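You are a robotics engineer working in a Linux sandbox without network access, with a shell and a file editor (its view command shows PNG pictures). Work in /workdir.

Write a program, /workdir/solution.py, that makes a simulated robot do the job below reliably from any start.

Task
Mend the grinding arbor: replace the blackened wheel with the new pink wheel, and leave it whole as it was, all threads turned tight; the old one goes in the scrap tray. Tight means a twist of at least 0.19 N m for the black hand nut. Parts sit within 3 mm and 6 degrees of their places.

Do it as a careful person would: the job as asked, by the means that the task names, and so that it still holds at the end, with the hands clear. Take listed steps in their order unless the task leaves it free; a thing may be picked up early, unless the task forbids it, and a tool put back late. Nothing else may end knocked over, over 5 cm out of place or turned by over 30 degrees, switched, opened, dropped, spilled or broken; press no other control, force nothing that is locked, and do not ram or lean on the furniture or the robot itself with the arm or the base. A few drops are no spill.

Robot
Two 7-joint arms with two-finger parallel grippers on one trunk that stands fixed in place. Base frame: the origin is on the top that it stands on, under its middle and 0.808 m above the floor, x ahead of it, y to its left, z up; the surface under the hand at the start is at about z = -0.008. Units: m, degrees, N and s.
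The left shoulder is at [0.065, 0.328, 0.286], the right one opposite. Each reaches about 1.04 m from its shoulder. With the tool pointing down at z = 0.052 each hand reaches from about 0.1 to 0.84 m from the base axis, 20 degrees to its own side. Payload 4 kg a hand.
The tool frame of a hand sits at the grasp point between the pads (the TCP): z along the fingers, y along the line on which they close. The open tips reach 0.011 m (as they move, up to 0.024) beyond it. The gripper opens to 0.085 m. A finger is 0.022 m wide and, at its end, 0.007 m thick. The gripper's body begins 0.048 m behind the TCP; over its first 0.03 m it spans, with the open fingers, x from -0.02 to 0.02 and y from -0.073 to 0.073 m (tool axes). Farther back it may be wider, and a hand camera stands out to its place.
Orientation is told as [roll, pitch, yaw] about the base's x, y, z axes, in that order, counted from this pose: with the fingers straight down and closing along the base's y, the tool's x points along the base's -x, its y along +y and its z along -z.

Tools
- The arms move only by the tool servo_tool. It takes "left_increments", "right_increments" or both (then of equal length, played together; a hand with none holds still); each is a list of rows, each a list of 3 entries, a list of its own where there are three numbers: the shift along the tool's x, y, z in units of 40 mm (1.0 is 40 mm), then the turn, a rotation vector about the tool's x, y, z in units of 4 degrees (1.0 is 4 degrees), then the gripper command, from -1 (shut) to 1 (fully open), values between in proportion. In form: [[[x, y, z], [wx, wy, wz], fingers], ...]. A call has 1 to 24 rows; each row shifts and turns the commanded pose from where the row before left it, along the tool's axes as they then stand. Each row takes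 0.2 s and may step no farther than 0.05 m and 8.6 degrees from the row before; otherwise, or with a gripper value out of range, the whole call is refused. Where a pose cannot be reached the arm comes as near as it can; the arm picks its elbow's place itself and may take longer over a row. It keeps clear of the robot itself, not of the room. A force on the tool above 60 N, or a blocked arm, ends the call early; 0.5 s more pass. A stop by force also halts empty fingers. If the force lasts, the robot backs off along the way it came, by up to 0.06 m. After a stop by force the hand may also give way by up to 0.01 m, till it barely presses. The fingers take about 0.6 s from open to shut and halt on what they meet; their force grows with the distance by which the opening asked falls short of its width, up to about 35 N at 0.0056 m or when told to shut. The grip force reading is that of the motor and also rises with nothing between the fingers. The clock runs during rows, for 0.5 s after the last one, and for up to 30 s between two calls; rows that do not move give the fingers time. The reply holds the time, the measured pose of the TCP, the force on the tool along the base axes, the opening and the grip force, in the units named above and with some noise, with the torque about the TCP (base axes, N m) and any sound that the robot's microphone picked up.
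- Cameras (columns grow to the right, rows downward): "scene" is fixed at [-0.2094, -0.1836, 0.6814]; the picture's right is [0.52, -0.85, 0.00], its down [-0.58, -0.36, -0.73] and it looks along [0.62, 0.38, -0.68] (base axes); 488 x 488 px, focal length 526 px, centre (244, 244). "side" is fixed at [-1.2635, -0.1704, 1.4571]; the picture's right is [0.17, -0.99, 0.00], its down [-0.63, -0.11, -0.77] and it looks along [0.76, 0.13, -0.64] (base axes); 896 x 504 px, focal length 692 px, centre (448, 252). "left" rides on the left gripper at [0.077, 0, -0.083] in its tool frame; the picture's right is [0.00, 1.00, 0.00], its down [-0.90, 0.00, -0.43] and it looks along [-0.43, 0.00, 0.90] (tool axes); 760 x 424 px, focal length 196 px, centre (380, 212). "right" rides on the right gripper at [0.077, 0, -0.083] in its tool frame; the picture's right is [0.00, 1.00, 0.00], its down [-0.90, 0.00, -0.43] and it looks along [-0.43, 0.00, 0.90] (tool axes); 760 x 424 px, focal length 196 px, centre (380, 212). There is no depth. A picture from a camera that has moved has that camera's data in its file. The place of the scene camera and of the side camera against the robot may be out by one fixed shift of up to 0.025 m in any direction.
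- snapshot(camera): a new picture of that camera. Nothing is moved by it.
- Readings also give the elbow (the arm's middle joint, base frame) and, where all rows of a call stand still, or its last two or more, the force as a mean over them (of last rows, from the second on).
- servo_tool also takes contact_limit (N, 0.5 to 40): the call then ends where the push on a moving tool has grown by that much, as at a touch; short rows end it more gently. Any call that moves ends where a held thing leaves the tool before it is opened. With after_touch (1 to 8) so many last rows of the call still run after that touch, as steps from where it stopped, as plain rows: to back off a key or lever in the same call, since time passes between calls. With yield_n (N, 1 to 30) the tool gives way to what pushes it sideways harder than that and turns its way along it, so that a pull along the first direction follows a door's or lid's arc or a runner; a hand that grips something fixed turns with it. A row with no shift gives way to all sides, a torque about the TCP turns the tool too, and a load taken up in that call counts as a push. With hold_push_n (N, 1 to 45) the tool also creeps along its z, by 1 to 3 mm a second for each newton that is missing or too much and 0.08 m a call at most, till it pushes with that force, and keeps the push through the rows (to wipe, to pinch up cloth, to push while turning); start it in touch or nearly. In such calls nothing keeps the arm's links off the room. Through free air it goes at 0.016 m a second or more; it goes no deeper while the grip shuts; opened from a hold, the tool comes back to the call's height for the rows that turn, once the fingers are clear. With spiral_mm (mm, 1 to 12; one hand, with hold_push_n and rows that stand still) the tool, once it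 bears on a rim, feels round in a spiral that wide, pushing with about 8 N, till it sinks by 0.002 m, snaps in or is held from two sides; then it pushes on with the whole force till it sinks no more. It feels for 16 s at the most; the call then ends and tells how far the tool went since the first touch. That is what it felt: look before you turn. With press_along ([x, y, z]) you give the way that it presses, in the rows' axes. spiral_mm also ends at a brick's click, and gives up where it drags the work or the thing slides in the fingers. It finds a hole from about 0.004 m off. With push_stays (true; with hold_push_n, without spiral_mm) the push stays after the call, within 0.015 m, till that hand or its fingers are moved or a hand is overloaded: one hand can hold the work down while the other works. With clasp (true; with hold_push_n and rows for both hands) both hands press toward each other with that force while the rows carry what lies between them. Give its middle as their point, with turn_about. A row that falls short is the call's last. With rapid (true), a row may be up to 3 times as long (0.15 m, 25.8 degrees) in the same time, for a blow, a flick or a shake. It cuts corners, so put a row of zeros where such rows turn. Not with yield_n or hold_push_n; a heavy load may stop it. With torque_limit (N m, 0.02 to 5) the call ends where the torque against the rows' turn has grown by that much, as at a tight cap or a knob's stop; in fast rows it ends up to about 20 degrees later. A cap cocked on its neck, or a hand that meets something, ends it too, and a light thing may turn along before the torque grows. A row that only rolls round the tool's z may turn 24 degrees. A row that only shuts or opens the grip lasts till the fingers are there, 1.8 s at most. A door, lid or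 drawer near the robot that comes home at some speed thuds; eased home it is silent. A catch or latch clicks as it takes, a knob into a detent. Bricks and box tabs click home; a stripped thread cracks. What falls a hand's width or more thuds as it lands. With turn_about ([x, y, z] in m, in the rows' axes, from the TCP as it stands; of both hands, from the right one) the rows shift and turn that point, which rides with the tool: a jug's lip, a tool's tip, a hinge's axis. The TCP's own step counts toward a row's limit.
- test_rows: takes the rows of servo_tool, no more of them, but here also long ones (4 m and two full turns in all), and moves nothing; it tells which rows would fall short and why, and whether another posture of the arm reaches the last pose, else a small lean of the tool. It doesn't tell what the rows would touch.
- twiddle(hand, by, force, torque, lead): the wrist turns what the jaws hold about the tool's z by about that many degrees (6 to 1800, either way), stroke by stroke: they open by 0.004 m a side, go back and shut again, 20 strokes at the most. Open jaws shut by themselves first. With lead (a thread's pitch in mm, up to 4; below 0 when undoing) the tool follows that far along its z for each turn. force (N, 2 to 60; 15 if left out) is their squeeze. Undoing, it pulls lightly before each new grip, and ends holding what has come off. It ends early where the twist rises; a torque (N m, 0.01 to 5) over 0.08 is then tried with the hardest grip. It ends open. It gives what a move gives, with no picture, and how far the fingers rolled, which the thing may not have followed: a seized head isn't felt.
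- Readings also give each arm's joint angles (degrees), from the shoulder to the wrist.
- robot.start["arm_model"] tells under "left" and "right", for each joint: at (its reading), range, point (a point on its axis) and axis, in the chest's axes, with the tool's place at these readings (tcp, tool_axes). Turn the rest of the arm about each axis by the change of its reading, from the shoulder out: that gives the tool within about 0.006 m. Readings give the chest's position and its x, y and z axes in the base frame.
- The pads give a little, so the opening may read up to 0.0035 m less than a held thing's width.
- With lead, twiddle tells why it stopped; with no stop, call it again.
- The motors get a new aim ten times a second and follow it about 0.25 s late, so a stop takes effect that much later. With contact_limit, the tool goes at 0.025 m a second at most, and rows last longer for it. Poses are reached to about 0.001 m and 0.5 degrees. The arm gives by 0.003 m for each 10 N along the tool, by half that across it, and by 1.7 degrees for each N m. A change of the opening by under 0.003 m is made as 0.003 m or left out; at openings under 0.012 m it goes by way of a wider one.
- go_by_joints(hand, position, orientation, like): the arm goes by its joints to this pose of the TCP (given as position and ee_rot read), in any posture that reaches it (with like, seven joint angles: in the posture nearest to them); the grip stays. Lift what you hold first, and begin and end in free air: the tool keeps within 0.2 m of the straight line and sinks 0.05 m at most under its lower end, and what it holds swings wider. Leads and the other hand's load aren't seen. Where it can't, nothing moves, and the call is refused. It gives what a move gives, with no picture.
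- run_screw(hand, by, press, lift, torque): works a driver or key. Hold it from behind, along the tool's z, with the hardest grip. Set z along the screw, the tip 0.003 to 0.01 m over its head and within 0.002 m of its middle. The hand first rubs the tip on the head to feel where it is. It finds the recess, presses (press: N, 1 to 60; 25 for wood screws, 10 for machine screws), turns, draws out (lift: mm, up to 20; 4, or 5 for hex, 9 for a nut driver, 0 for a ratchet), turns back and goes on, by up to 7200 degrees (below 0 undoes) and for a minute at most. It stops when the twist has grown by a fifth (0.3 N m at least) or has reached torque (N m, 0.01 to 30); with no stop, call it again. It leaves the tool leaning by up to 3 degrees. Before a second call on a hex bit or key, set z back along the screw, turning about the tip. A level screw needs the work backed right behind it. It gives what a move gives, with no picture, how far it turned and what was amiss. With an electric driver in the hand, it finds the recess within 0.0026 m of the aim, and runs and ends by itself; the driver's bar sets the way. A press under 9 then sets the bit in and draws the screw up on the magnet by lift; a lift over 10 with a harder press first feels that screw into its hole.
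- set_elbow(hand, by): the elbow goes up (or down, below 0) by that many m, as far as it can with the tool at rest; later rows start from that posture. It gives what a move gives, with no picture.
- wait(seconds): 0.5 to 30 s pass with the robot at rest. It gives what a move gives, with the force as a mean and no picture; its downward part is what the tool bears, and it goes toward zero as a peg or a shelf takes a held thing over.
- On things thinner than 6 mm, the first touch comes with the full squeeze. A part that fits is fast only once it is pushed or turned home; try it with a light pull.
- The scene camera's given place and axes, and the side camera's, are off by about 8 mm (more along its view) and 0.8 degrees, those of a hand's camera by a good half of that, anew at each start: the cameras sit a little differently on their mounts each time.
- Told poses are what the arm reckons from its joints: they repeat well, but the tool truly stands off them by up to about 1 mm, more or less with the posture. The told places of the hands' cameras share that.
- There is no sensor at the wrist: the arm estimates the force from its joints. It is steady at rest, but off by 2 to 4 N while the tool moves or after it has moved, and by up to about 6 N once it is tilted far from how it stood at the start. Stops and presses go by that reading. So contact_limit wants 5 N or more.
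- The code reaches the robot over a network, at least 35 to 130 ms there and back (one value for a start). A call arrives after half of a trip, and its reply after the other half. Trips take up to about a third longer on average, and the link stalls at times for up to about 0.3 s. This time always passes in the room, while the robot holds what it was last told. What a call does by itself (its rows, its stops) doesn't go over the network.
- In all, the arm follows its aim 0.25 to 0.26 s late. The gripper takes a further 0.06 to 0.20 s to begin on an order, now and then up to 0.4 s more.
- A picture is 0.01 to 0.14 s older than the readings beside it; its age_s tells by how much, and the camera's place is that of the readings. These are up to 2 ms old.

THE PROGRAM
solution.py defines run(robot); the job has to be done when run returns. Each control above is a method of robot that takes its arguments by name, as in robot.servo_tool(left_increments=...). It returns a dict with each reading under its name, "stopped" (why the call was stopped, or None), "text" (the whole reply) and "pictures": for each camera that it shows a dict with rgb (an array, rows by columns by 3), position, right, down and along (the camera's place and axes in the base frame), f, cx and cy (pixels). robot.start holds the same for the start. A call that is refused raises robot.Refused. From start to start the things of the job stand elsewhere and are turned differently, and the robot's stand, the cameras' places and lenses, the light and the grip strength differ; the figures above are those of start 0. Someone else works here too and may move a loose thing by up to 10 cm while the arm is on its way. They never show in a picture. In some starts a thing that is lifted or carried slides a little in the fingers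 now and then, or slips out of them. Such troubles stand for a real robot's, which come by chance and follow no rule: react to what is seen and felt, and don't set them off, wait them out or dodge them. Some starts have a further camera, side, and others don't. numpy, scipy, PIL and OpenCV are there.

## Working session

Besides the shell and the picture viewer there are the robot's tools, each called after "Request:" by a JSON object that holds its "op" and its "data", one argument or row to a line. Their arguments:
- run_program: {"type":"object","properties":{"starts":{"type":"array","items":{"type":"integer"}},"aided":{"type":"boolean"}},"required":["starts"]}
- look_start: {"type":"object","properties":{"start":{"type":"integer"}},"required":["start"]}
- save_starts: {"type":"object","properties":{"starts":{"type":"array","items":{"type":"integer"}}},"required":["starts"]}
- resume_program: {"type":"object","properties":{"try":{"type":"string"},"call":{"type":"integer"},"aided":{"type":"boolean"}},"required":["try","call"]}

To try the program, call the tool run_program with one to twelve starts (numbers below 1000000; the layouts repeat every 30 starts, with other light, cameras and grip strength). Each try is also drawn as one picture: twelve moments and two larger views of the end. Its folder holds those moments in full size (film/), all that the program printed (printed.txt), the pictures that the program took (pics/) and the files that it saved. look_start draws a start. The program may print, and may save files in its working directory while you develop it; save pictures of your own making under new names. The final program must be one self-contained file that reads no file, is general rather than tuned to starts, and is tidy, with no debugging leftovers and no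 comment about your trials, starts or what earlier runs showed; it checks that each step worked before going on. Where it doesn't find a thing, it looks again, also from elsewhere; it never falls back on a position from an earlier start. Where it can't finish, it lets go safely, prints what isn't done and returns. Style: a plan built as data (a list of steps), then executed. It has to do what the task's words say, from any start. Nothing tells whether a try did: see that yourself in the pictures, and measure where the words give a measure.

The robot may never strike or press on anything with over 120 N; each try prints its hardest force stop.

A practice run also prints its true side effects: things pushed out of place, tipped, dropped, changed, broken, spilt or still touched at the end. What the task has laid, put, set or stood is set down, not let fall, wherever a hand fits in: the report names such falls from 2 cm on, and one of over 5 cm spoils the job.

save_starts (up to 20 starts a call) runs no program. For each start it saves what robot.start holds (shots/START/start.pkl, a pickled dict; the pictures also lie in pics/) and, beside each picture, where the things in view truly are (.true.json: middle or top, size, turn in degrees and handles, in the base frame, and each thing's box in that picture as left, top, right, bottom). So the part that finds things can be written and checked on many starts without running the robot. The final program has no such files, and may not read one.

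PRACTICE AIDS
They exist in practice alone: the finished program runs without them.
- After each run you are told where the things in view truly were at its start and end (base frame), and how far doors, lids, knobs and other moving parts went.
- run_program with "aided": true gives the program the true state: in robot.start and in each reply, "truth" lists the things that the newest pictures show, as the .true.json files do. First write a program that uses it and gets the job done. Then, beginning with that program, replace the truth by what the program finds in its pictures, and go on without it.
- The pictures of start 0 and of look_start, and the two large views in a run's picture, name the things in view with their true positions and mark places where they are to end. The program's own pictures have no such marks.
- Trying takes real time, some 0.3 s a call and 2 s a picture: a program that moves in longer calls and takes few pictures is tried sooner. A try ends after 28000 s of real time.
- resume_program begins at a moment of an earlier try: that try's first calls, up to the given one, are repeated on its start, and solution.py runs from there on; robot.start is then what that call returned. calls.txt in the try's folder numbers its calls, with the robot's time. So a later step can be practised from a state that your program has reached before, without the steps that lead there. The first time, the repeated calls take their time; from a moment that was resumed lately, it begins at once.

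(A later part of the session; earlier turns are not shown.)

View /tmp/a.png

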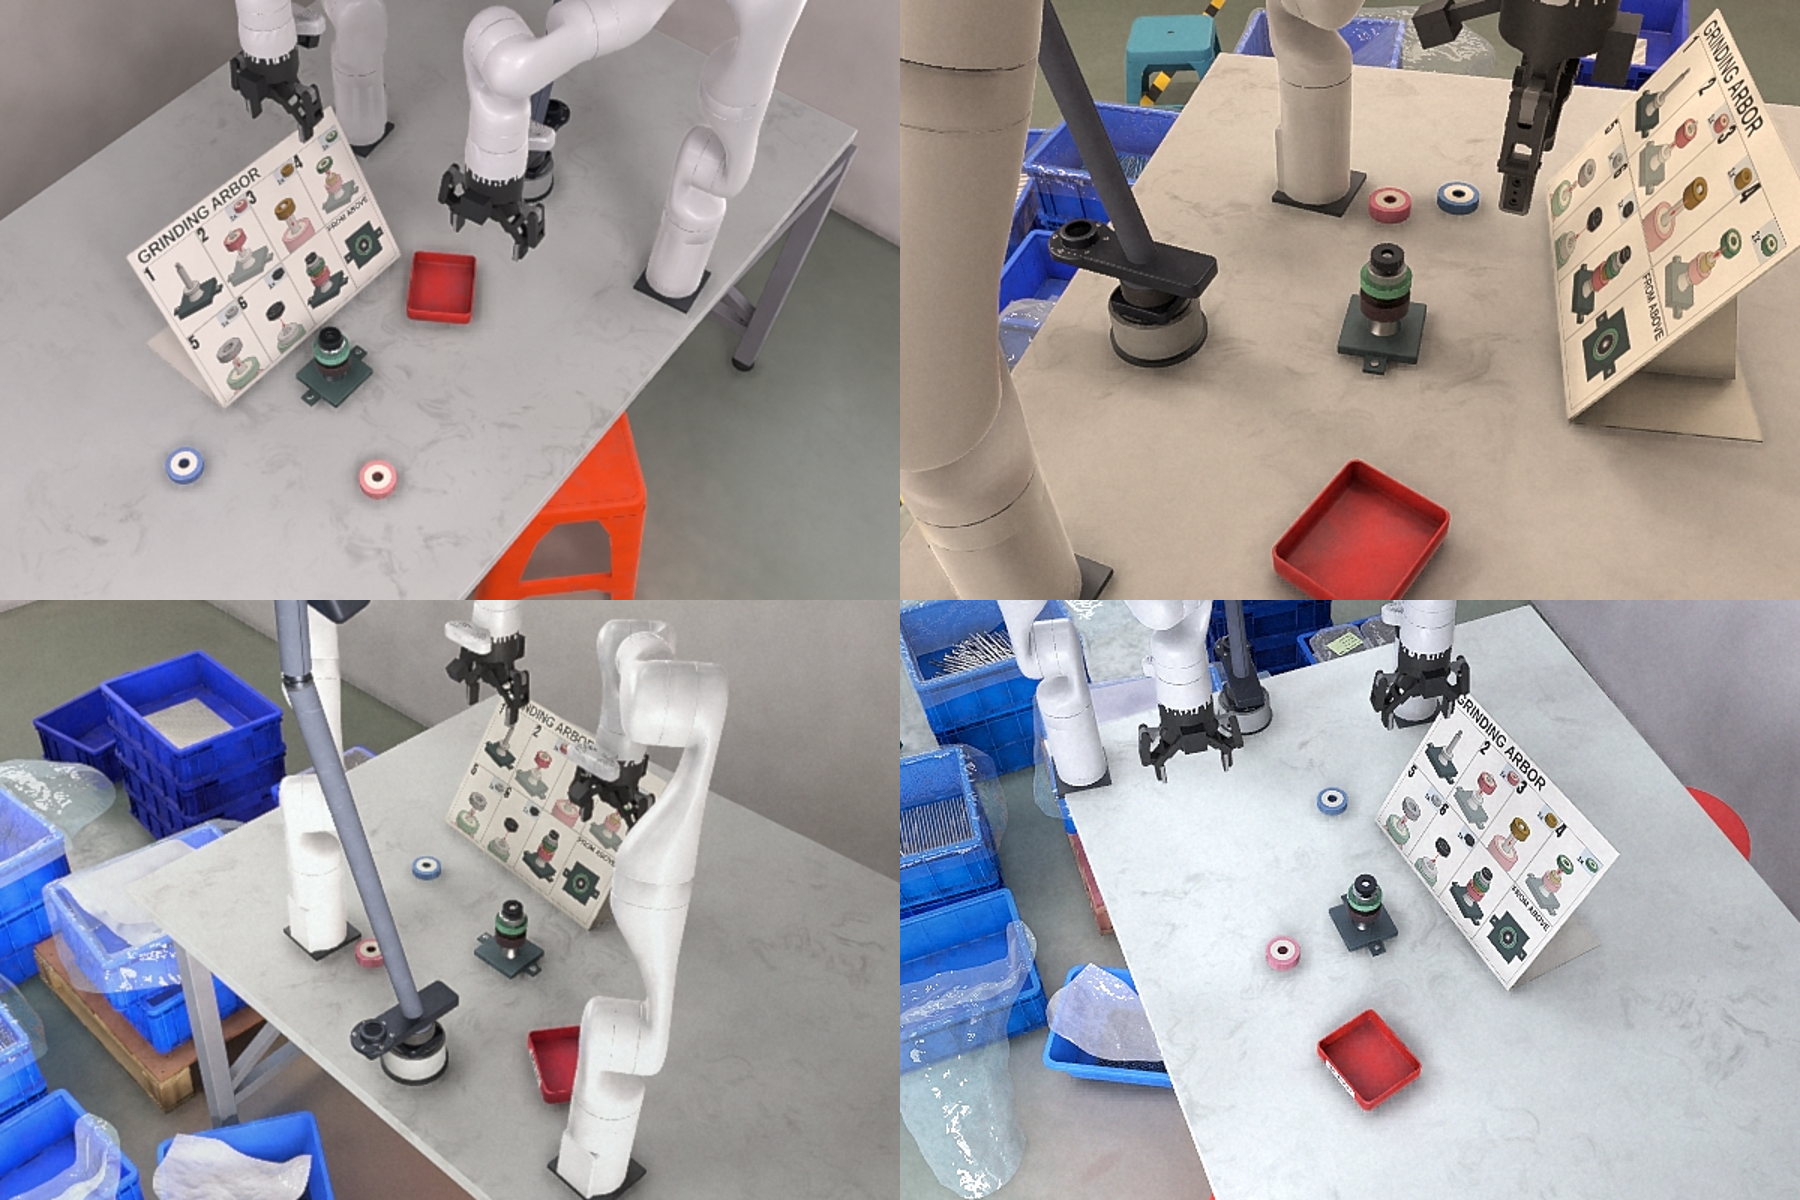

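```bash
cd /workdir
cat > dev/lib1.py <<'E'
import numpy as np, pickle, time
from scipy.spatial.transform import Rotation as Rot
np.set_printoptions(suppress=True,linewidth=200)
R0=np.diag([-1.,1,-1])
def wrap(a): return (a+180)%360-180
def frame(heading,lean=0):
    return Rot.from_euler('ZY',[heading,-lean],degrees=True).as_matrix()@np.diag([1.,-1,-1])
def angles(R):
    h=np.degrees(np.arctan2(R[0,1],-R[1,1])); return h,np.degrees(np.arctan2(R[2,0],-R[2,2]))
def tip(w): return 0.0105+np.sqrt(0.05715**2-(w/2-0.0049)**2)-0.043
class Arm:
    def __init__(s,robot,side):
        s.r=robot; s.side=side; s.last=robot.start; s.grip=1.0; s.sign=1 if side=='right' else -1
        s.S=np.array([0.06,-0.33*s.sign,0.286]); s.verbose=False
    def get(s,k): return np.array(s.last[f'{s.side}_{k}'])
    @property
    def p(s): return s.get('position')
    @property
    def R(s): return Rot.from_euler('xyz',s.get('ee_rot'),degrees=True).as_matrix()@R0
    def az(s,p,R):
        w=p-0.31*R[:,2]-s.S; return np.degrees(np.arctan2(w[1],w[0]))
    def rows(s,p,h,l,step=0.04,turn=7.5):
        p0,Rc=s.p,s.R; h0,l0=angles(Rc)
        if h is None: h=h0
        j=s.sign*s.get('joint angles')[6]; a0=s.az(p0,Rc); a1=s.az(p,frame(h,l))
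        t0=j+wrap(h0-a0-j); dh=wrap(a1-a0)+wrap(h-a1)-t0
        n=max(1,int(np.ceil(max(np.linalg.norm(p-p0)/step,np.hypot(dh,l-l0)/turn))))
        out=[]
        for i in range(1,n+1):
            Rn=frame(h0+dh*i/n,l0+(l-l0)*i/n)
            out.append([list(Rc.T@(p-p0)/n/0.04),list(Rot.from_matrix(Rc.T@Rn).as_rotvec(degrees=True)/4),s.grip]); Rc=Rn
        return out
    def servo(s,rows,**k):
        t=time.time()
        s.last=s.r.servo_tool(**{f'{s.side}_increments':rows},**k)
        if s.verbose or s.last['stopped'] or 'out of reach' in s.last['text']: s.show(f'servo {len(rows)} {time.time()-t:.1f}s')
        return s.last
    def show(s,tag):
        print(tag,'t',s.last['clock'],'p',s.p,'r',s.get('ee_rot'),'F',s.get('wrist_force'),'Tz',s.get('wrist_torque')[2],'w',s.get('gripper_width'),'q',s.get('joint angles').round().astype(int))
        extra=[l[:150] for l in s.last['text'].split('\n') if not l.startswith(('left_','right_','chest','clock','stops so')) and 'joints allow' not in l and 'changed by as much' not in l]
        if extra: print('    ',extra)
    def move(s,p,h=None,l=0,step=0.04,**k):
        rows=s.rows(np.array(p,float),h,l,step)
        for i in range(0,len(rows),24):
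            s.servo(rows[i:i+24],**k)
            if s.last['stopped']: return
            if 'out of reach' in s.last['text']: raise RuntimeError('short')
    def jaw(s,w):
        s.grip=float(np.clip(w/0.085*2-1,-1,1)); s.servo([[[0,0,0],[0,0,0],s.grip]])
    def wait(s):
        s.last=s.r.wait(seconds=0.5)
    def home(s,p,h):
        p=np.array(p); a=s.az(p,frame(h))
        s.last=s.r.go_by_joints(hand=s.side,position=list(p),orientation=[0,0,float(wrap(h-180))],like=[float(s.sign*a),5,0,90,0,85,float(s.sign*wrap(h-a))]); s.show('home')
    def snap(s,name,cam=None):
        s.wait()
        r=s.r.snapshot(camera=cam or s.side)
        pic=dict(r['pictures'][cam or s.side])
        pickle.dump(dict(pic=pic,p=s.p,R=s.R,w=s.get('gripper_width'),truth=r.get('truth')),open(name+'.pkl','wb'))
        return r
def truth(robot):
    return {t['name']:t for t in robot.start['truth']}
def tr(r,n): print('   TRUTH',n,[(t['centre'],t['tilt'],t['yaw']) for t in r['truth'] if n in t['name']])
E
cat dev/lib1.py > solution.py; cat >> solution.py <<'E'
def run(robot):
    T=truth(robot); c=np.array(T['black hand nut']['centre']); z0=T['pink wheel']['foot_top_z'][0]
    a=Arm(robot,'left'); b=Arm(robot,'right')
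    P=lambda xy,z: np.array([xy[0],xy[1],z0+z])
    b.home([0.33,-0.33,0.42],90); b.snap('park')
    a.home([0.36,0.25,0.40],-90); a.snap('survey')
    H=a.az(P(c,0.2),frame(0))
    for i,(z,t) in enumerate([(0.25,-120),(0.15,-120),(0.15,-40),(0.15,40),(0.15,120),(0.25,120)]):
        a.move(P(c,z),H+t); a.show('cal'); a.snap(f'cal{i}'); a.show('   ')
    a.jaw(0.05); a.move(P(c,0.15),H-90)
    a.move(P(c,0.1035+tip(0.036)),H-90,step=0.01)
    G=lambda w: w/0.085*2-1
    for k in range(14):
        t=time.time()
        a.jaw(0)
        a.servo([[[0,0,0],[0,0,-22.5/4],-1]]*8); a.show(f'stroke {time.time()-t:.1f}')
        if k in (0,1,2) or k>9: tr(a.snap('s'),'nut')
        if k==13: break
        a.jaw(0.046)
        a.servo([[[0,0,0],[0,0,22.5/4],a.grip]]*8)
        a.move(P(c,0.1035+tip(0.036)+0.00085*(k+1)),H-90); print(time.time()-t)
    a.move(a.p+[0,0,0.03],step=0.005,contact_limit=10); a.show('lift'); tr(a.snap('hold_nut'),'nut')
    spots={'nut':(0.33,0.28),'flange':(0.42,0.27),'green':(0.36,0.39),'spacer':(0.49,0.20),'blackened':(0.219,-0.072)}
    parts={'nut':(0.036,0.1005,0.016),'flange':(0.042,0.088,0.012),'green':(0.056,0.076,0.012),'spacer':(0.036,0.062,0.014),'blackened':(0.056,0.042,0.02)}
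    for n,(d,zb,h) in parts.items():
        if n!='nut':
            a.jaw(d+0.016)
            a.move(P(c,0.15),H); a.snap('stack_'+n)
            a.move(P(c,zb+0.003+tip(d)),H,step=0.02)
            a.snap('pre_'+n)
            a.jaw(0); tr(a.snap('grip_'+n),n); a.show('grip')
            a.move(a.p+[0,0,0.125-zb],step=0.01,contact_limit=15); tr(a.snap('hold_'+n),n); a.show('hold')
        s=spots[n]
        a.move(P(s,0.16),H)
        a.move(P(s,tip(d)+0.02),H)
        a.move(P(s,tip(d)-0.005),H,step=0.002,contact_limit=6); tr(a.snap('down_'+n),n)
        a.jaw(d+0.016); tr(a.snap('open_'+n),n)
        a.move(P(s,0.06),H); a.snap('table_'+n)
        a.move(P(s,0.16),H)
    a.move(P(c,0.16),H); a.snap('bare0')
    a.move(P(c,0.11),H); a.snap('bare1')
    a.move(P(c,0.16),H)
    a.move(P((0.479,0.352),0.16),H);a.move(P((0.479,0.352),0.06),H); a.snap('table_pink')
E
```

```text
(no output)
```

Request:
{"op": "run_program", "data": {
  "starts": [0],
  "aided": true
}}

```text
start 0: the program ran to its end; ended at 316 s after 235 calls; force stops 0; side effects: none; picture: runs/006_start0/film.png
truly, at the start (base frame, m): pink wheel middle [0.479, 0.352, 0.002], turned 48.0 degrees; thin green wheel middle [0.35, 0.151, 0.074], turned -133.0 degrees; steel flange middle [0.35, 0.151, 0.086], turned -133.0 degrees; black hand nut middle [0.35, 0.151, 0.101], turned -133.0 degrees; blackened wheel middle [0.35, 0.151, 0.044], turned -133.0 degrees; scrap top [0.219, -0.072, -0.004], turned -136.0 degrees; leaflet middle [0.496, -0.113, 0.125], turned -132.0 degrees; coarse blue wheel middle [0.577, 0.309, 0.0], turned -133.0 degrees; scrap tray middle [0.219, -0.072, 0.007], turned -136.0 degrees
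truly, at the end (base frame, m): pink wheel middle [0.479, 0.352, 0.002], turned 48.0 degrees; wide brass spacer middle [0.49, 0.201, -0.001], turned -133.0 degrees; thin green wheel middle [0.36, 0.391, -0.002], turned -132.0 degrees; steel flange middle [0.42, 0.27, -0.002], turned -133.0 degrees; black hand nut middle [0.331, 0.28, 0.0], turned 148.0 degrees; blackened wheel middle [0.218, -0.072, 0.006], turned -132.0 degrees; scrap top [0.219, -0.072, -0.004], turned -136.0 degrees; coarse blue wheel middle [0.577, 0.309, 0.0], turned -133.0 degrees; leaflet middle [0.496, -0.113, 0.125], turned -132.0 degrees
-68  23  92]
   TRUTH nut [([0.331, 0.28, 0.0], 0, 148.0)]
   TRUTH nut [([0.331, 0.28, 0.0], 0, 148.0)]
   TRUTH flange [([0.35, 0.151, 0.086], 0, -133.0)]
grip t 207.0 p [0.3496 0.1509 0.1057] r [  0.   -0.2 148.7] F [2.4 4.1 1. ] Tz 0.05 w 0.0418 q [ 75  33  61 124 -41  47  44]
   TRUTH flange [([0.349, 0.15, 0.123], 0, -133.0)]
hold t 210.3 p [0.3494 0.1503 0.1421] r [  0.1  -0.2 148.7] F [ 0.9  1.8 -0.5] Tz -0.05 w 0.0418 q [ 79  29  66 121 -34  52  38]
servo 13 3.2s t 215.9 p [0.42   0.2699 0.0179] r [  0.   -0.3 148.6] F [0.3 0.7 0.8] Tz 0.11 w 0.0418 q [ 40  44  44 123 -55  36  76]
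   TRUTH flange [([0.42, 0.27, -0.002], 0, -133.0)]
   TRUTH flange [([0.42, 0.27, -0.002], 0, -133.0)]
   TRUTH green [([0.35, 0.151, 0.074], 0, -133.0)]
grip t 231.6 p [0.3501 0.1512 0.0914] r [ -0.1  -0.1 148.2] F [1.1 1.3 0.2] Tz 0.22 w 0.0555 q [ 72  34  57 125 -42  44  45]
   TRUTH green [([0.35, 0.151, 0.123], 0, -133.0)]
hold t 235.3 p [0.3499 0.1514 0.1401] r [ -0.1  -0.1 148.2] F [0.4 1.2 0. ] Tz 0.03 w 0.0555 q [ 78  29  64 122 -34  51  38]
servo 13 3.4s t 241.7 p [0.3604 0.3899 0.0155] r [ -0.2   0.1 148.5] F [0.1 2.1 1.7] Tz 0.25 w 0.0555 q [ 16  39  37 134 -62  26 105]
   TRUTH green [([0.36, 0.391, -0.002], 0, -133.0)]
   TRUTH green [([0.36, 0.391, -0.002], 0, -132.0)]
   TRUTH spacer [([0.35, 0.151, 0.061], 0, -133.0)]
grip t 259.0 p [0.3504 0.1505 0.081 ] r [ -0.3   0.  148.1] F [0.9 1.8 0.2] Tz 0.0 w 0.036 q [ 71  35  56 126 -45  42  47]
   TRUTH spacer [([0.35, 0.151, 0.124], 1, -133.0)]
hold t 263.4 p [0.3506 0.1507 0.1436] r [  0.3  -0.2 148.1] F [-0.2  1.4 -0.7] Tz 0.14 w 0.036 q [ 78  28  65 121 -34  52  38]
servo 13 3.1s t 269.0 p [0.4901 0.2006 0.0188] r [ -0.1   0.  148.6] F [0.4 1.1 1.4] Tz 0.06 w 0.036 q [ 46  50  46 107 -51  46  60]
   TRUTH spacer [([0.49, 0.201, -0.001], 0, -132.0)]
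   TRUTH spacer [([0.49, 0.201, -0.001], 0, -133.0)]
   TRUTH blackened [([0.35, 0.151, 0.044], 0, -133.0)]
grip t 287.1 p [0.3505 0.1505 0.0578] r [  0.   -0.1 148. ] F [1.5 1.  1.4] Tz 0.03 w 0.0555 q [ 67  38  50 126 -49  38  51]
   TRUTH blackened [([0.349, 0.152, 0.127], 0, -133.0)]
hold t 292.2 p [0.35   0.1509 0.1402] r [  0.   -0.1 148. ] F [ 1.2  1.4 -1.7] Tz -0.01 w 0.0555 q [ 78  28  63 122 -33  50  37]
servo 13 2.6s t 298.4 p [ 0.2193 -0.0724  0.0197] r [  0.1   0.1 148.5] F [0.9 1.4 1.8] Tz 0.04 w 0.0555 q [100  50  49 110 -54  46  12]
   TRUTH blackened [([0.218, -0.072, 0.006], 0, -132.0)]
   TRUTH blackened [([0.218, -0.072, 0.006], 0, -132.0)]
```

```bash
cd /workdir; d=$(ls -d runs/* | tail -1); echo $d; cut -c1-200 $d/printed.txt | head -100
```

```text
runs/006_start0
home t 3.2 p [ 0.3298 -0.3306  0.42  ] r [  0.    0.2 -90.1] F [-0.5  0.9  0.7] Tz -0.04 w 0.0853 q [-5 -6 -4 91 -1 95 91]
home t 9.4 p [0.3598 0.25   0.4   ] r [-0.2  0.1 90. ] F [0.9 0.6 1.3] Tz 0.01 w 0.0853 q [22 -1  8 90  0 90 75]
cal t 13.1 p [0.3495 0.1506 0.2416] r [ 0.5  0.3 28.2] F [1.5 0.5 0.9] Tz 0.12 w 0.0853 q [ 29   9  -3 109   0  62 120]
    t 14.2 p [0.3501 0.1512 0.2412] r [ 0.3  0.3 28.4] F [1.9 0.5 1. ] Tz 0.07 w 0.0853 q [ 28   9  -3 109   0  62 120]
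cal t 15.5 p [0.3503 0.1511 0.1416] r [-0.2  0.  28.4] F [1.9 0.9 0.4] Tz 0.3 w 0.0853 q [ 28  18  -4 120   2  42 118]
    t 16.6 p [0.3501 0.1507 0.1422] r [-0.3 -0.1 28.4] F [1.8 0.8 0.4] Tz 0.27 w 0.0853 q [ 28  18  -4 120   2  42 118]
cal t 19.5 p [0.3501 0.1511 0.1425] r [  0.   -0.3 108.4] F [1.  1.5 0.1] Tz 0.15 w 0.0853 q [ 44  18  16 120  -7  43  48]
    t 20.6 p [0.3501 0.1512 0.1426] r [  0.   -0.3 108.2] F [1.  1.6 0.1] Tz 0.17 w 0.0853 q [ 44  18  15 120  -7  43  48]
cal t 23.5 p [0.3505 0.1511 0.1412] r [   0.1    0.2 -171.6] F [ 1.6  1.8 -0.2] Tz 0.02 w 0.0853 q [ 59  20  35 121 -17  43 -22]
    t 24.6 p [0.3505 0.151  0.1414] r [   0.1    0.2 -171.8] F [ 1.6  1.9 -0.2] Tz 0.05 w 0.0853 q [ 59  20  35 121 -16  43 -22]
cal t 27.6 p [0.3502 0.1504 0.1426] r [  0.1   0.  -91.5] F [0.6 0.9 1.1] Tz -0.16 w 0.0853 q [ 75  26  59 121 -30  48 -87]
    t 28.7 p [0.3503 0.1504 0.1426] r [  0.1   0.  -91.6] F [0.5 0.9 1.1] Tz -0.15 w 0.0853 q [ 75  26  59 121 -30  48 -87]
cal t 30.0 p [0.3501 0.1523 0.2415] r [ -0.3  -0.2 -91.6] F [1.3 1.4 0.1] Tz -0.02 w 0.0853 q [  86   15   68  111  -16   64 -100]
    t 31.1 p [0.3502 0.152  0.2412] r [ -0.4  -0.1 -91.6] F [1.6 1.6 0. ] Tz 0.0 w 0.0853 q [  86   15   68  111  -16   64 -100]
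stroke 6.5 t 45.5 p [0.349  0.1521 0.1186] r [   0.    -0.1 -121.3] F [-5.3  5.1  2.1] Tz 0.12 w 0.0353 q [ 85  50  89 124 -56  68 -27]
   TRUTH nut [([0.35, 0.151, 0.102], 0, 47.0)]
13.481573343276978
stroke 6.5 t 56.7 p [0.3491 0.1525 0.1197] r [   0.     0.  -121.3] F [-1.2  8.4  0.8] Tz 0.03 w 0.0353 q [ 85  50  89 124 -56  69 -27]
   TRUTH nut [([0.35, 0.151, 0.102], 0, -133.0)]
12.614412307739258
stroke 5.0 t 67.5 p [0.3489 0.1519 0.1202] r [   0.1   -0.3 -121. ] F [-0.9  8.1  0.8] Tz -0.07 w 0.0353 q [ 85  50  89 124 -56  69 -27]
   TRUTH nut [([0.35, 0.151, 0.103], 0, 47.0)]
11.054582595825195
stroke 5.5 t 78.6 p [0.3489 0.1522 0.1213] r [   0.2    0.1 -120.7] F [-1.4  9.8 -0.1] Tz -0.01 w 0.0353 q [ 86  50  89 124 -56  68 -28]
9.353007793426514
stroke 5.1 t 88.6 p [0.3493 0.1528 0.1225] r [   0.2    0.1 -121.2] F [-0.8 10.2  0.6] Tz -0.03 w 0.0353 q [ 86  50  89 124 -56  68 -28]
9.034075021743774
stroke 4.6 t 98.2 p [0.349  0.1524 0.1236] r [   0.     0.1 -120.9] F [-2.3  9.2  1.5] Tz 0.01 w 0.0353 q [ 86  50  89 123 -55  69 -28]
8.559904098510742
stroke 5.4 t 107.5 p [0.349  0.1523 0.1238] r [   0.2   -0.2 -121.2] F [-0.7  7.8  0.2] Tz -0.05 w 0.0353 q [ 85  50  89 124 -55  68 -28]
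9.69884991645813
stroke 5.4 t 117.2 p [0.3487 0.1517 0.1251] r [   0.    -0.1 -121. ] F [0.  6.4 0.5] Tz 0.11 w 0.0353 q [ 86  50  89 123 -55  69 -28]
9.763647317886353
stroke 5.8 t 127.0 p [0.3489 0.1522 0.1246] r [   0.1    0.1 -121.1] F [-3.3 10.1  0.4] Tz 0.1 w 0.0353 q [ 86  50  89 123 -55  69 -28]
9.601670026779175
stroke 4.6 t 136.4 p [0.3494 0.153  0.1265] r [   0.1    0.2 -121.1] F [-0.8  9.8  0.3] Tz -0.01 w 0.0353 q [ 86  49  89 123 -54  68 -29]
7.837449312210083
stroke 5.4 t 145.6 p [0.3489 0.1523 0.1267] r [   0.2   -0.2 -120.9] F [-2.9 10.   0.2] Tz 0.0 w 0.0353 q [ 86  49  89 123 -54  68 -28]
   TRUTH nut [([0.35, 0.151, 0.11], 0, 54.0)]
11.959049701690674
stroke 5.7 t 157.1 p [0.3492 0.1518 0.1281] r [  -0.1    0.5 -121. ] F [-1.7  8.7  0.5] Tz 0.11 w 0.0353 q [ 86  49  90 123 -54  69 -29]
   TRUTH nut [([0.35, 0.151, 0.111], 1, -125.0)]
11.344166994094849
stroke 4.2 t 167.6 p [0.3486 0.151  0.1292] r [  -0.1   -0.1 -121.1] F [-2.6  4.2  0.3] Tz 0.17 w 0.0357 q [ 86  49  90 123 -54  69 -29]
   TRUTH nut [([0.35, 0.151, 0.111], 0, 58.0)]
9.002766847610474
stroke 5.8 t 178.4 p [0.349  0.1514 0.1293] r [   0.     0.1 -121.1] F [-2.6  4.1  0.9] Tz 0.05 w 0.0357 q [ 86  49  89 123 -54  68 -29]
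   TRUTH nut [([0.35, 0.151, 0.112], 0, -122.0)]
lift t 181.4 p [0.3497 0.1515 0.1588] r [  -0.1   -0.4 -121.4] F [ 2.   0.6 -1.1] Tz 0.04 w 0.0357 q [ 88  46  92 120 -49  71 -32]
   TRUTH nut [([0.351, 0.151, 0.142], 1, -122.0)]
servo 13 2.6s t 190.0 p [0.3295 0.2801 0.0178] r [  0.   -0.1 148.1] F [-0.2  0.7  0.6] Tz 0.01 w 0.0357 q [ 37  37  37 140 -68  23  92]
   TRUTH nut [([0.331, 0.28, 0.0], 0, 148.0)]
   TRUTH nut [([0.331, 0.28, 0.0], 0, 148.0)]
   TRUTH flange [([0.35, 0.151, 0.086], 0, -133.0)]
grip t 207.0 p [0.3496 0.1509 0.1057] r [  0.   -0.2 148.7] F [2.4 4.1 1. ] Tz 0.05 w 0.0418 q [ 75  33  61 124 -41  47  44]
   TRUTH flange [([0.349, 0.15, 0.123], 0, -133.0)]
hold t 210.3 p [0.3494 0.1503 0.1421] r [  0.1  -0.2 148.7] F [ 0.9  1.8 -0.5] Tz -0.05 w 0.0418 q [ 79  29  66 121 -34  52  38]
servo 13 3.2s t 215.9 p [0.42   0.2699 0.0179] r [  0.   -0.3 148.6] F [0.3 0.7 0.8] Tz 0.11 w 0.0418 q [ 40  44  44 123 -55  36  76]
   TRUTH flange [([0.42, 0.27, -0.002], 0, -133.0)]
   TRUTH flange [([0.42, 0.27, -0.002], 0, -133.0)]
   TRUTH green [([0.35, 0.151, 0.074], 0, -133.0)]
grip t 231.6 p [0.3501 0.1512 0.0914] r [ -0.1  -0.1 148.2] F [1.1 1.3 0.2] Tz 0.22 w 0.0555 q [ 72  34  57 125 -42  44  45]
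   TRUTH green [([0.35, 0.151, 0.123], 0, -133.0)]
hold t 235.3 p [0.3499 0.1514 0.1401] r [ -0.1  -0.1 148.2] F [0.4 1.2 0. ] Tz 0.03 w 0.0555 q [ 78  29  64 122 -34  51  38]
servo 13 3.4s t 241.7 p [0.3604 0.3899 0.0155] r [ -0.2   0.1 148.5] F [0.1 2.1 1.7] Tz 0.25 w 0.0555 q [ 16  39  37 134 -62  26 105]
   TRUTH green [([0.36, 0.391, -0.002], 0, -133.0)]
   TRUTH green [([0.36, 0.391, -0.002], 0, -132.0)]
   TRUTH spacer [([0.35, 0.151, 0.061], 0, -133.0)]
grip t 259.0 p [0.3504 0.1505 0.081 ] r [ -0.3   0.  148.1] F [0.9 1.8 0.2] Tz 0.0 w 0.036 q [ 71  35  56 126 -45  42  47]
   TRUTH spacer [([0.35, 0.151, 0.124], 1, -133.0)]
hold t 263.4 p [0.3506 0.1507 0.1436] r [  0.3  -0.2 148.1] F [-0.2  1.4 -0.7] Tz 0.14 w 0.036 q [ 78  28  65 121 -34  52  38]
servo 13 3.1s t 269.0 p [0.4901 0.2006 0.0188] r [ -0.1   0.  148.6] F [0.4 1.1 1.4] Tz 0.06 w 0.036 q [ 46  50  46 107 -51  46  60]
   TRUTH spacer [([0.49, 0.201, -0.001], 0, -132.0)]
   TRUTH spacer [([0.49, 0.201, -0.001], 0, -133.0)]
   TRUTH blackened [([0.35, 0.151, 0.044], 0, -133.0)]
grip t 287.1 p [0.3505 0.1505 0.0578] r [  0.   -0.1 148. ] F [1.5 1.  1.4] Tz 0.03 w 0.0555 q [ 67  38  50 126 -49  38  51]
   TRUTH blackened [([0.349, 0.152, 0.127], 0, -133.0)]
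hold t 292.2 p [0.35   0.1509 0.1402] r [  0.   -0.1 148. ] F [ 1.2  1.4 -1.7] Tz -0.01 w 0.0555 q [ 78  28  63 122 -33  50  37]
servo 13 2.6s t 298.4 p [ 0.2193 -0.0724  0.0197] r [  0.1   0.1 148.5] F [0.9 1.4 1.8] Tz 0.04 w 0.0555 q [100  50  49 110 -54  46  12]
   TRUTH blackened [([0.218, -0.072, 0.006], 0, -132.0)]
   TRUTH blackened [([0.218, -0.072, 0.006], 0, -132.0)]
```

```bash
cd /workdir
python3 - <<'E'
import pickle,numpy as np
from PIL import Image,ImageDraw
names=['stack_flange','stack_green','stack_spacer','stack_blackened','bare0','hold_nut','hold_flange','hold_green','hold_spacer','bare1','table_nut','table_flange','table_green','table_spacer','table_pink']
W=Image.new('RGB',(2000,1200))
for i,n in enumerate(names):
    d=pickle.load(open(f'runs/006_start0/{n}.pkl','rb'));P=d['pic']
    w=240 if n.startswith('hold') or n=='bare1' else 215
    im=Image.fromarray(P['rgb']).crop((380-60,w-60,380+60,w+60)).resize((400,400),Image.BICUBIC)
    ImageDraw.Draw(im).text((5,5),n,fill='yellow')
    W.paste(im,((i%5)*400,(i//5)*400))
W.save('/tmp/a.png')
E
```

```text
(no output)
```

View /tmp/a.png

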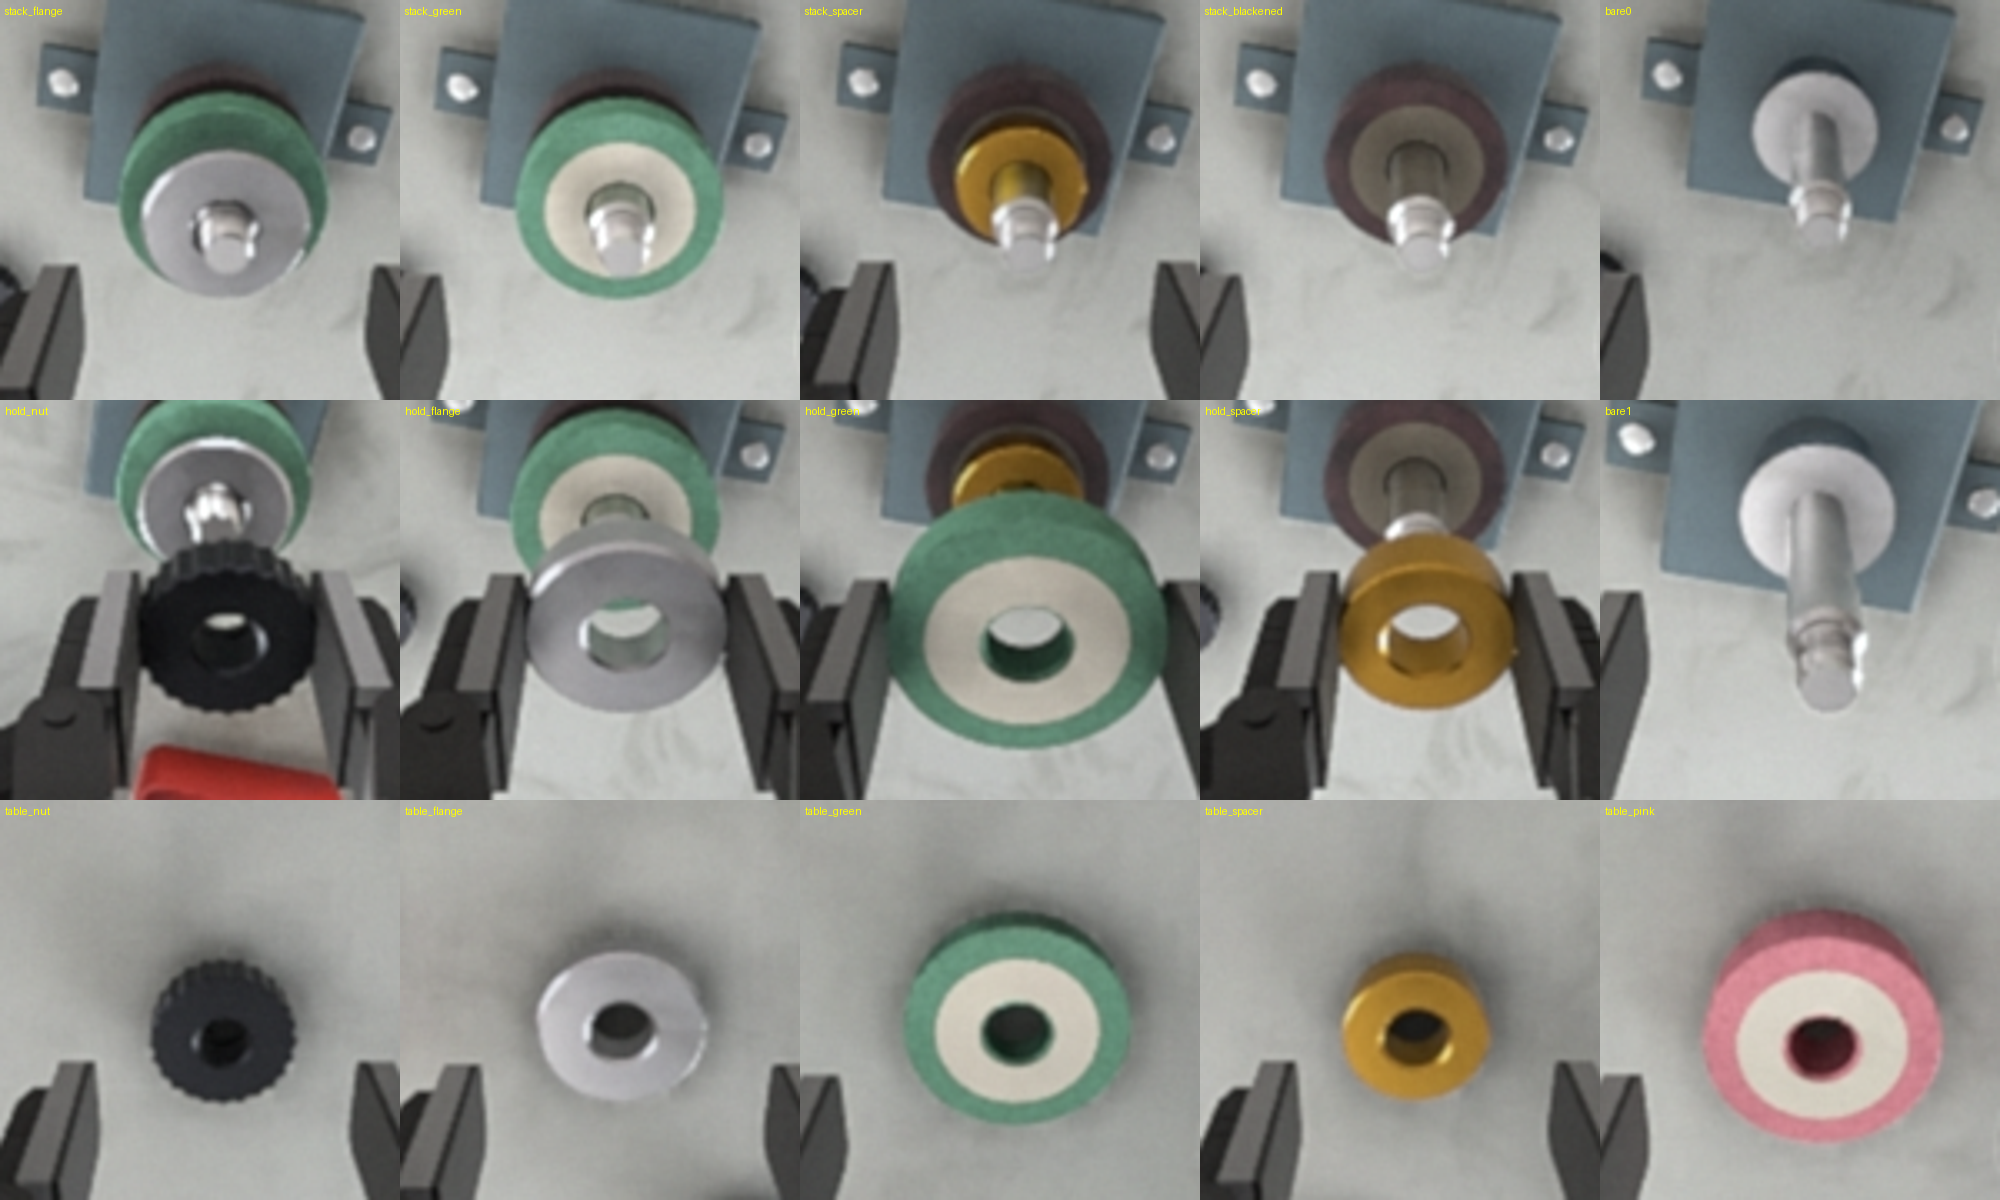

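```bash
cd /workdir; cat dev/lib1.py > solution.py; cat >> solution.py <<'E'
def run(robot):
    c=np.array([0.35,0.151]); z0=-0.008
    a=Arm(robot,'left'); a.wait()
    P=lambda xy,z: np.array([xy[0],xy[1],z0+z])
    H=a.az(P(c,0.2),frame(0)); R=frame(H)
    a.show('before'); a.last=robot.set_elbow(hand='left',by=0.3); a.show('elbow')
    spots={'pink':(0.479,0.352),'spacer':(0.49,0.201),'green':(0.36,0.391),'flange':(0.42,0.27),'nut':(0.3307,0.28)}
    off={'pink':(2,0),'spacer':(0,2),'green':(3.5,0),'flange':(0,0),'nut':(0,0)}
    parts={'nut':(0.036,0.1005,0.016),'flange':(0.042,0.088,0.012),'green':(0.056,0.076,0.012),'spacer':(0.036,0.062,0.014),'pink':(0.056,0.042,0.02)}
    for n,s in spots.items():
        d,zb,h=parts[n]
        a.jaw(d+0.016); a.move(P(s,0.16),H); a.move(P(s,0.003+tip(d)),H,step=0.02); a.jaw(0)
        a.move(P(s,0.16),H); a.move(P(c,0.16),H)
        a.last=robot.set_elbow(hand='left',by=0.3); a.show('elbow')
        q=c+(R@[off[n][0]/1000,off[n][1]/1000,0])[:2]
        a.move(P(q,0.122+tip(d)),H); tr(a.snap('over_'+n),n); a.show('over')
        a.move(P(q,zb+tip(d)-0.002),H,step=0.005,contact_limit=10); tr(a.snap('on_'+n),n); a.show('on')
        if n=='nut': break
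        if a.p[2]>z0+zb+tip(d)+0.006:
            a.verbose=True
            a.servo([[[0,0,0],[0,0,0],-1]]*3,hold_push_n=8,spiral_mm=5); tr(a.snap('sp_'+n),n)
            a.verbose=False
            a.move(P(c,zb+tip(d)-0.002),H,step=0.005,contact_limit=10); tr(a.snap('on2_'+n),n)
        a.jaw(d+0.016); a.move(P(c,0.16),H); tr(a.snap('done_'+n),n)
    a.move(P(c,0.122+tip(d)),H); a.move(P(c,0.122+tip(d)),H+90); a.last=robot.set_elbow(hand='left',by=0.3); a.show('elbow')
    a.move(P(c,0.122+tip(d)),H+90); a.snap('x')
E
```

```text
(no output)
```

Request:
{"op": "resume_program", "data": {
  "try": "006_start0",
  "call": 235,
  "aided": true
}}

```text
start 0: the program ran to its end; ended at 463 s after 107 calls; force stops 0; side effects: ga nut is still touched; picture: runs/007_start0/film.png
truly, at the start (base frame, m): pink wheel middle [0.479, 0.352, 0.002], turned 48.0 degrees; thin green wheel middle [0.35, 0.151, 0.074], turned -133.0 degrees; steel flange middle [0.35, 0.151, 0.086], turned -133.0 degrees; black hand nut middle [0.35, 0.151, 0.101], turned -133.0 degrees; blackened wheel middle [0.35, 0.151, 0.044], turned -133.0 degrees; scrap top [0.219, -0.072, -0.004], turned -136.0 degrees; leaflet middle [0.496, -0.113, 0.125], turned -132.0 degrees; coarse blue wheel middle [0.577, 0.309, 0.0], turned -133.0 degrees; scrap tray middle [0.219, -0.072, 0.007], turned -136.0 degrees
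truly, at the end (base frame, m): pink wheel middle [0.48, 0.352, 0.002], turned 49.0 degrees; thin green wheel middle [0.35, 0.151, 0.054], turned -133.0 degrees; steel flange middle [0.35, 0.151, 0.066], turned -130.0 degrees; black hand nut middle [0.35, 0.151, 0.12], turned -123.0 degrees; blackened wheel middle [0.218, -0.072, 0.006], turned -132.0 degrees; scrap top [0.219, -0.072, -0.004], turned -136.0 degrees; scrap tray middle [0.219, -0.072, 0.007], turned -136.0 degrees; leaflet middle [0.496, -0.113, 0.125], turned -132.0 degrees; coarse blue wheel middle [0.577, 0.309, 0.0], turned -133.0 degrees
.3] F [1.4 1.6 0.7] Tz -0.02 w 0.0555 q [ 48  20  22 121 -11  41  12]
servo 10 1.4s t 404.0 p [0.3535 0.1482 0.1253] r [  0.1   0.3 148.3] F [1.7 1.1 0.6] Tz 0.02 w 0.0555 q [ 48  21  21 121 -12  39  13]
   TRUTH green [([0.354, 0.148, 0.109], 4, -132.0)]
on t 405.1 p [0.3536 0.1482 0.1255] r [  0.1   0.3 148.3] F [1.8 1.1 0.6] Tz 0.01 w 0.0555 q [ 48  21  21 121 -12  39  13]
servo 3 8.1s t 412.1 p [0.3496 0.151  0.105 ] r [ -0.7  -0.4 148.2] F [2.2 0.2 0.7] Tz 0.28 w 0.0555 q [ 48  24  20 123 -12  36  13]
     ['the left tool went since the first touch: [-0.0044, 0.0029, -0.0198]', 'stopped in row 3 (left hand): it sank and bears again, or is held from two sides; the commanded pose is now the measured one']
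   TRUTH green [([0.35, 0.151, 0.089], 6, -132.0)]
servo 4 1.3s t 414.6 p [0.3496 0.1511 0.1048] r [ -0.3  -0.3 148.2] F [ 0.9 -0.1  1.1] Tz 0.22 w 0.0555 q [ 47  23  20 123 -13  36  13]
   TRUTH green [([0.35, 0.151, 0.089], 6, -132.0)]
   TRUTH green [([0.35, 0.151, 0.054], 0, -133.0)]
elbow t 429.6 p [0.3508 0.1506 0.1505] r [  0.   -0.1 148.4] F [ 0.3  1.7 -1. ] Tz 0.04 w 0.0415 q [ 48  18  21 120  -9  44  10]
     ['left hand out of reach, approached as far as the arm can: row 1']
   TRUTH flange [([0.35, 0.152, 0.117], 0, -133.0)]
over t 431.5 p [0.35   0.1517 0.1363] r [  0.   -0.1 148.4] F [ 0.7  0.8 -0.2] Tz 0.12 w 0.0415 q [ 47  19  20 121 -10  42  11]
   TRUTH flange [([0.349, 0.151, 0.076], 0, -132.0)]
on t 434.9 p [0.35   0.1507 0.1005] r [  0.   -0.1 148.4] F [1.2 1.4 0.6] Tz 0.25 w 0.0415 q [ 47  24  20 124 -14  35  15]
   TRUTH flange [([0.35, 0.151, 0.066], 0, -130.0)]
elbow t 450.0 p [0.3506 0.1525 0.1524] r [  0.   -0.3 148.4] F [2.1 0.9 0.3] Tz 0.0 w 0.0357 q [ 50  18  24 120 -10  45  11]
     ['left hand out of reach, approached as far as the arm can: row 1']
   TRUTH nut [([0.35, 0.151, 0.119], 0, 147.0)]
over t 451.9 p [0.3496 0.1514 0.1367] r [  0.   -0.3 148.4] F [ 0.8  0.8 -0.9] Tz -0.01 w 0.0357 q [ 50  19  23 121 -11  42  12]
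servo 5 1.6s t 453.4 p [0.3495 0.1512 0.1288] r [  0.2   0.2 148.4] F [1.9 1.8 1.8] Tz 0.1 w 0.0357 q [ 49  20  22 122 -12  40  13]
   TRUTH nut [([0.35, 0.151, 0.111], 0, 147.0)]
on t 454.6 p [0.3495 0.1512 0.1288] r [  0.2   0.1 148.4] F [0.7 4.  2.1] Tz 0.06 w 0.0357 q [ 49  20  22 122 -12  40  13]
elbow t 460.8 p [0.35   0.1505 0.1364] r [  -0.2   -0.1 -122.1] F [ 0.6  1.  -0.3] Tz 0.03 w 0.0357 q [ 60  21  36 121 -18  43 -70]
     ['left hand out of reach, approached as far as the arm can: row 1']
```

```bash
cd /workdir; d=$(ls -d runs/* | tail -1); echo $d; cut -c1-200 $d/printed.txt | head -32
```

```text
runs/007_start0
before t 317.0 p [0.4787 0.3515 0.0521] r [ -0.2  -0.1 148.5] F [0.7 1.3 1.1] Tz 0.24 w 0.0716 q [ 29  44  48 112 -46  45  77]
elbow t 318.8 p [0.479  0.3512 0.0521] r [ -0.3   0.  148.4] F [1.3 0.9 0.3] Tz 0.05 w 0.0716 q [ 10  37  19 112 -20  34  53]
     ['left hand out of reach, approached as far as the arm can: row 1']
servo 4 1.3s t 326.0 p [0.4792 0.3519 0.1258] r [ -0.1   0.2 148.2] F [ 0.3  1.5 -0.5] Tz 0.09 w 0.0 q [ 13  29  23 108 -15  46  50]
     ['stopped in row 4 (left hand): the held thing left the tool; the commanded pose is now the measured one']
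elbow t 329.0 p [0.3502 0.1512 0.152 ] r [  0.1   0.  148.3] F [1.3 1.  1.6] Tz 0.17 w 0.0 q [ 47  17  20 120  -9  44  10]
     ['left hand out of reach, approached as far as the arm can: row 1']
   TRUTH pink [([0.48, 0.352, 0.002], 0, 49.0)]
over t 330.9 p [0.3518 0.1497 0.133 ] r [  0.1   0.  148.3] F [0.2 1.3 0.2] Tz 0.07 w 0.0 q [ 48  20  21 121 -11  41  12]
servo 17 0.8s t 332.3 p [0.3516 0.1499 0.1274] r [  0.1  -0.1 148.3] F [0.4 0.  1.2] Tz 0.08 w 0.0 q [ 48  20  21 121 -11  40  12]
   TRUTH pink [([0.48, 0.352, 0.002], 0, 49.0)]
on t 333.4 p [0.3515 0.15   0.1274] r [  0.1   0.  148.3] F [ 0.3 -0.1  0.7] Tz 0.08 w 0.0 q [ 48  20  21 121 -11  40  12]
servo 3 10.6s t 350.5 p [0.3525 0.1522 0.1276] r [ -0.1   0.  148.2] F [-3.1 -1.1  8. ] Tz -0.05 w 0.0 q [ 47  20  21 122 -11  40  12]
     ['the left tool went since the first touch: [0.001, 0.0022, 0.0]']
   TRUTH pink [([0.48, 0.352, 0.002], 0, 49.0)]
servo 16 0.7s t 352.8 p [0.3535 0.1525 0.1276] r [  0.    0.1 148.2] F [0.8 0.  1.6] Tz -0.07 w 0.0 q [ 47  20  21 122 -11  40  13]
   TRUTH pink [([0.48, 0.352, 0.002], 0, 49.0)]
   TRUTH pink [([0.48, 0.352, 0.002], 0, 49.0)]
elbow t 369.7 p [0.3508 0.1512 0.153 ] r [  0.1   0.  148.4] F [1.6 1.  0.3] Tz 0.06 w 0.036 q [ 49  17  23 120 -10  45  11]
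     ['left hand out of reach, approached as far as the arm can: row 1']
   TRUTH spacer [([0.349, 0.15, 0.117], 0, -133.0)]
over t 371.6 p [0.3491 0.1496 0.1365] r [  0.1   0.  148.4] F [0.8 1.  1.3] Tz 0.08 w 0.036 q [ 49  19  22 121 -11  42  11]
servo 13 2.5s t 373.8 p [0.3494 0.1504 0.1143] r [ -0.3   0.  148.1] F [1.1 2.1 0.4] Tz 0.03 w 0.036 q [ 48  22  20 123 -12  37  13]
   TRUTH spacer [([0.35, 0.151, 0.095], 1, -133.0)]
on t 374.9 p [0.3494 0.1502 0.1145] r [ -0.4   0.  148.2] F [1.5 3.5 0.7] Tz 0.02 w 0.036 q [ 48  22  20 123 -12  37  12]
servo 3 8.9s t 381.1 p [0.3493 0.1521 0.0605] r [  1.9   2.2 148.2] F [0.  1.3 0.5] Tz 0.1 w 0.036 q [ 39  28  12 128 -20  23  22]
     ['the left tool went since the first touch: [-0.0003, 0.0016, -0.054]', 'stopped in row 3 (left hand): it sank and bears again, or is held from two sides; the commanded pose is now the measured o
   TRUTH spacer [([0.35, 0.151, 0.041], 1, -133.0)]
   TRUTH spacer [([0.35, 0.151, 0.056], 2, -133.0)]
   TRUTH spacer [([0.35, 0.151, 0.041], 0, -130.0)]
elbow t 399.9 p [0.3504 0.151  0.1525] r [ -0.2   0.  148.4] F [ 2.   1.2 -0.1] Tz 0.01 w 0.0555 q [ 50  17  23 120  -9  45  10]
     ['left hand out of reach, approached as far as the arm can: row 1']
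```

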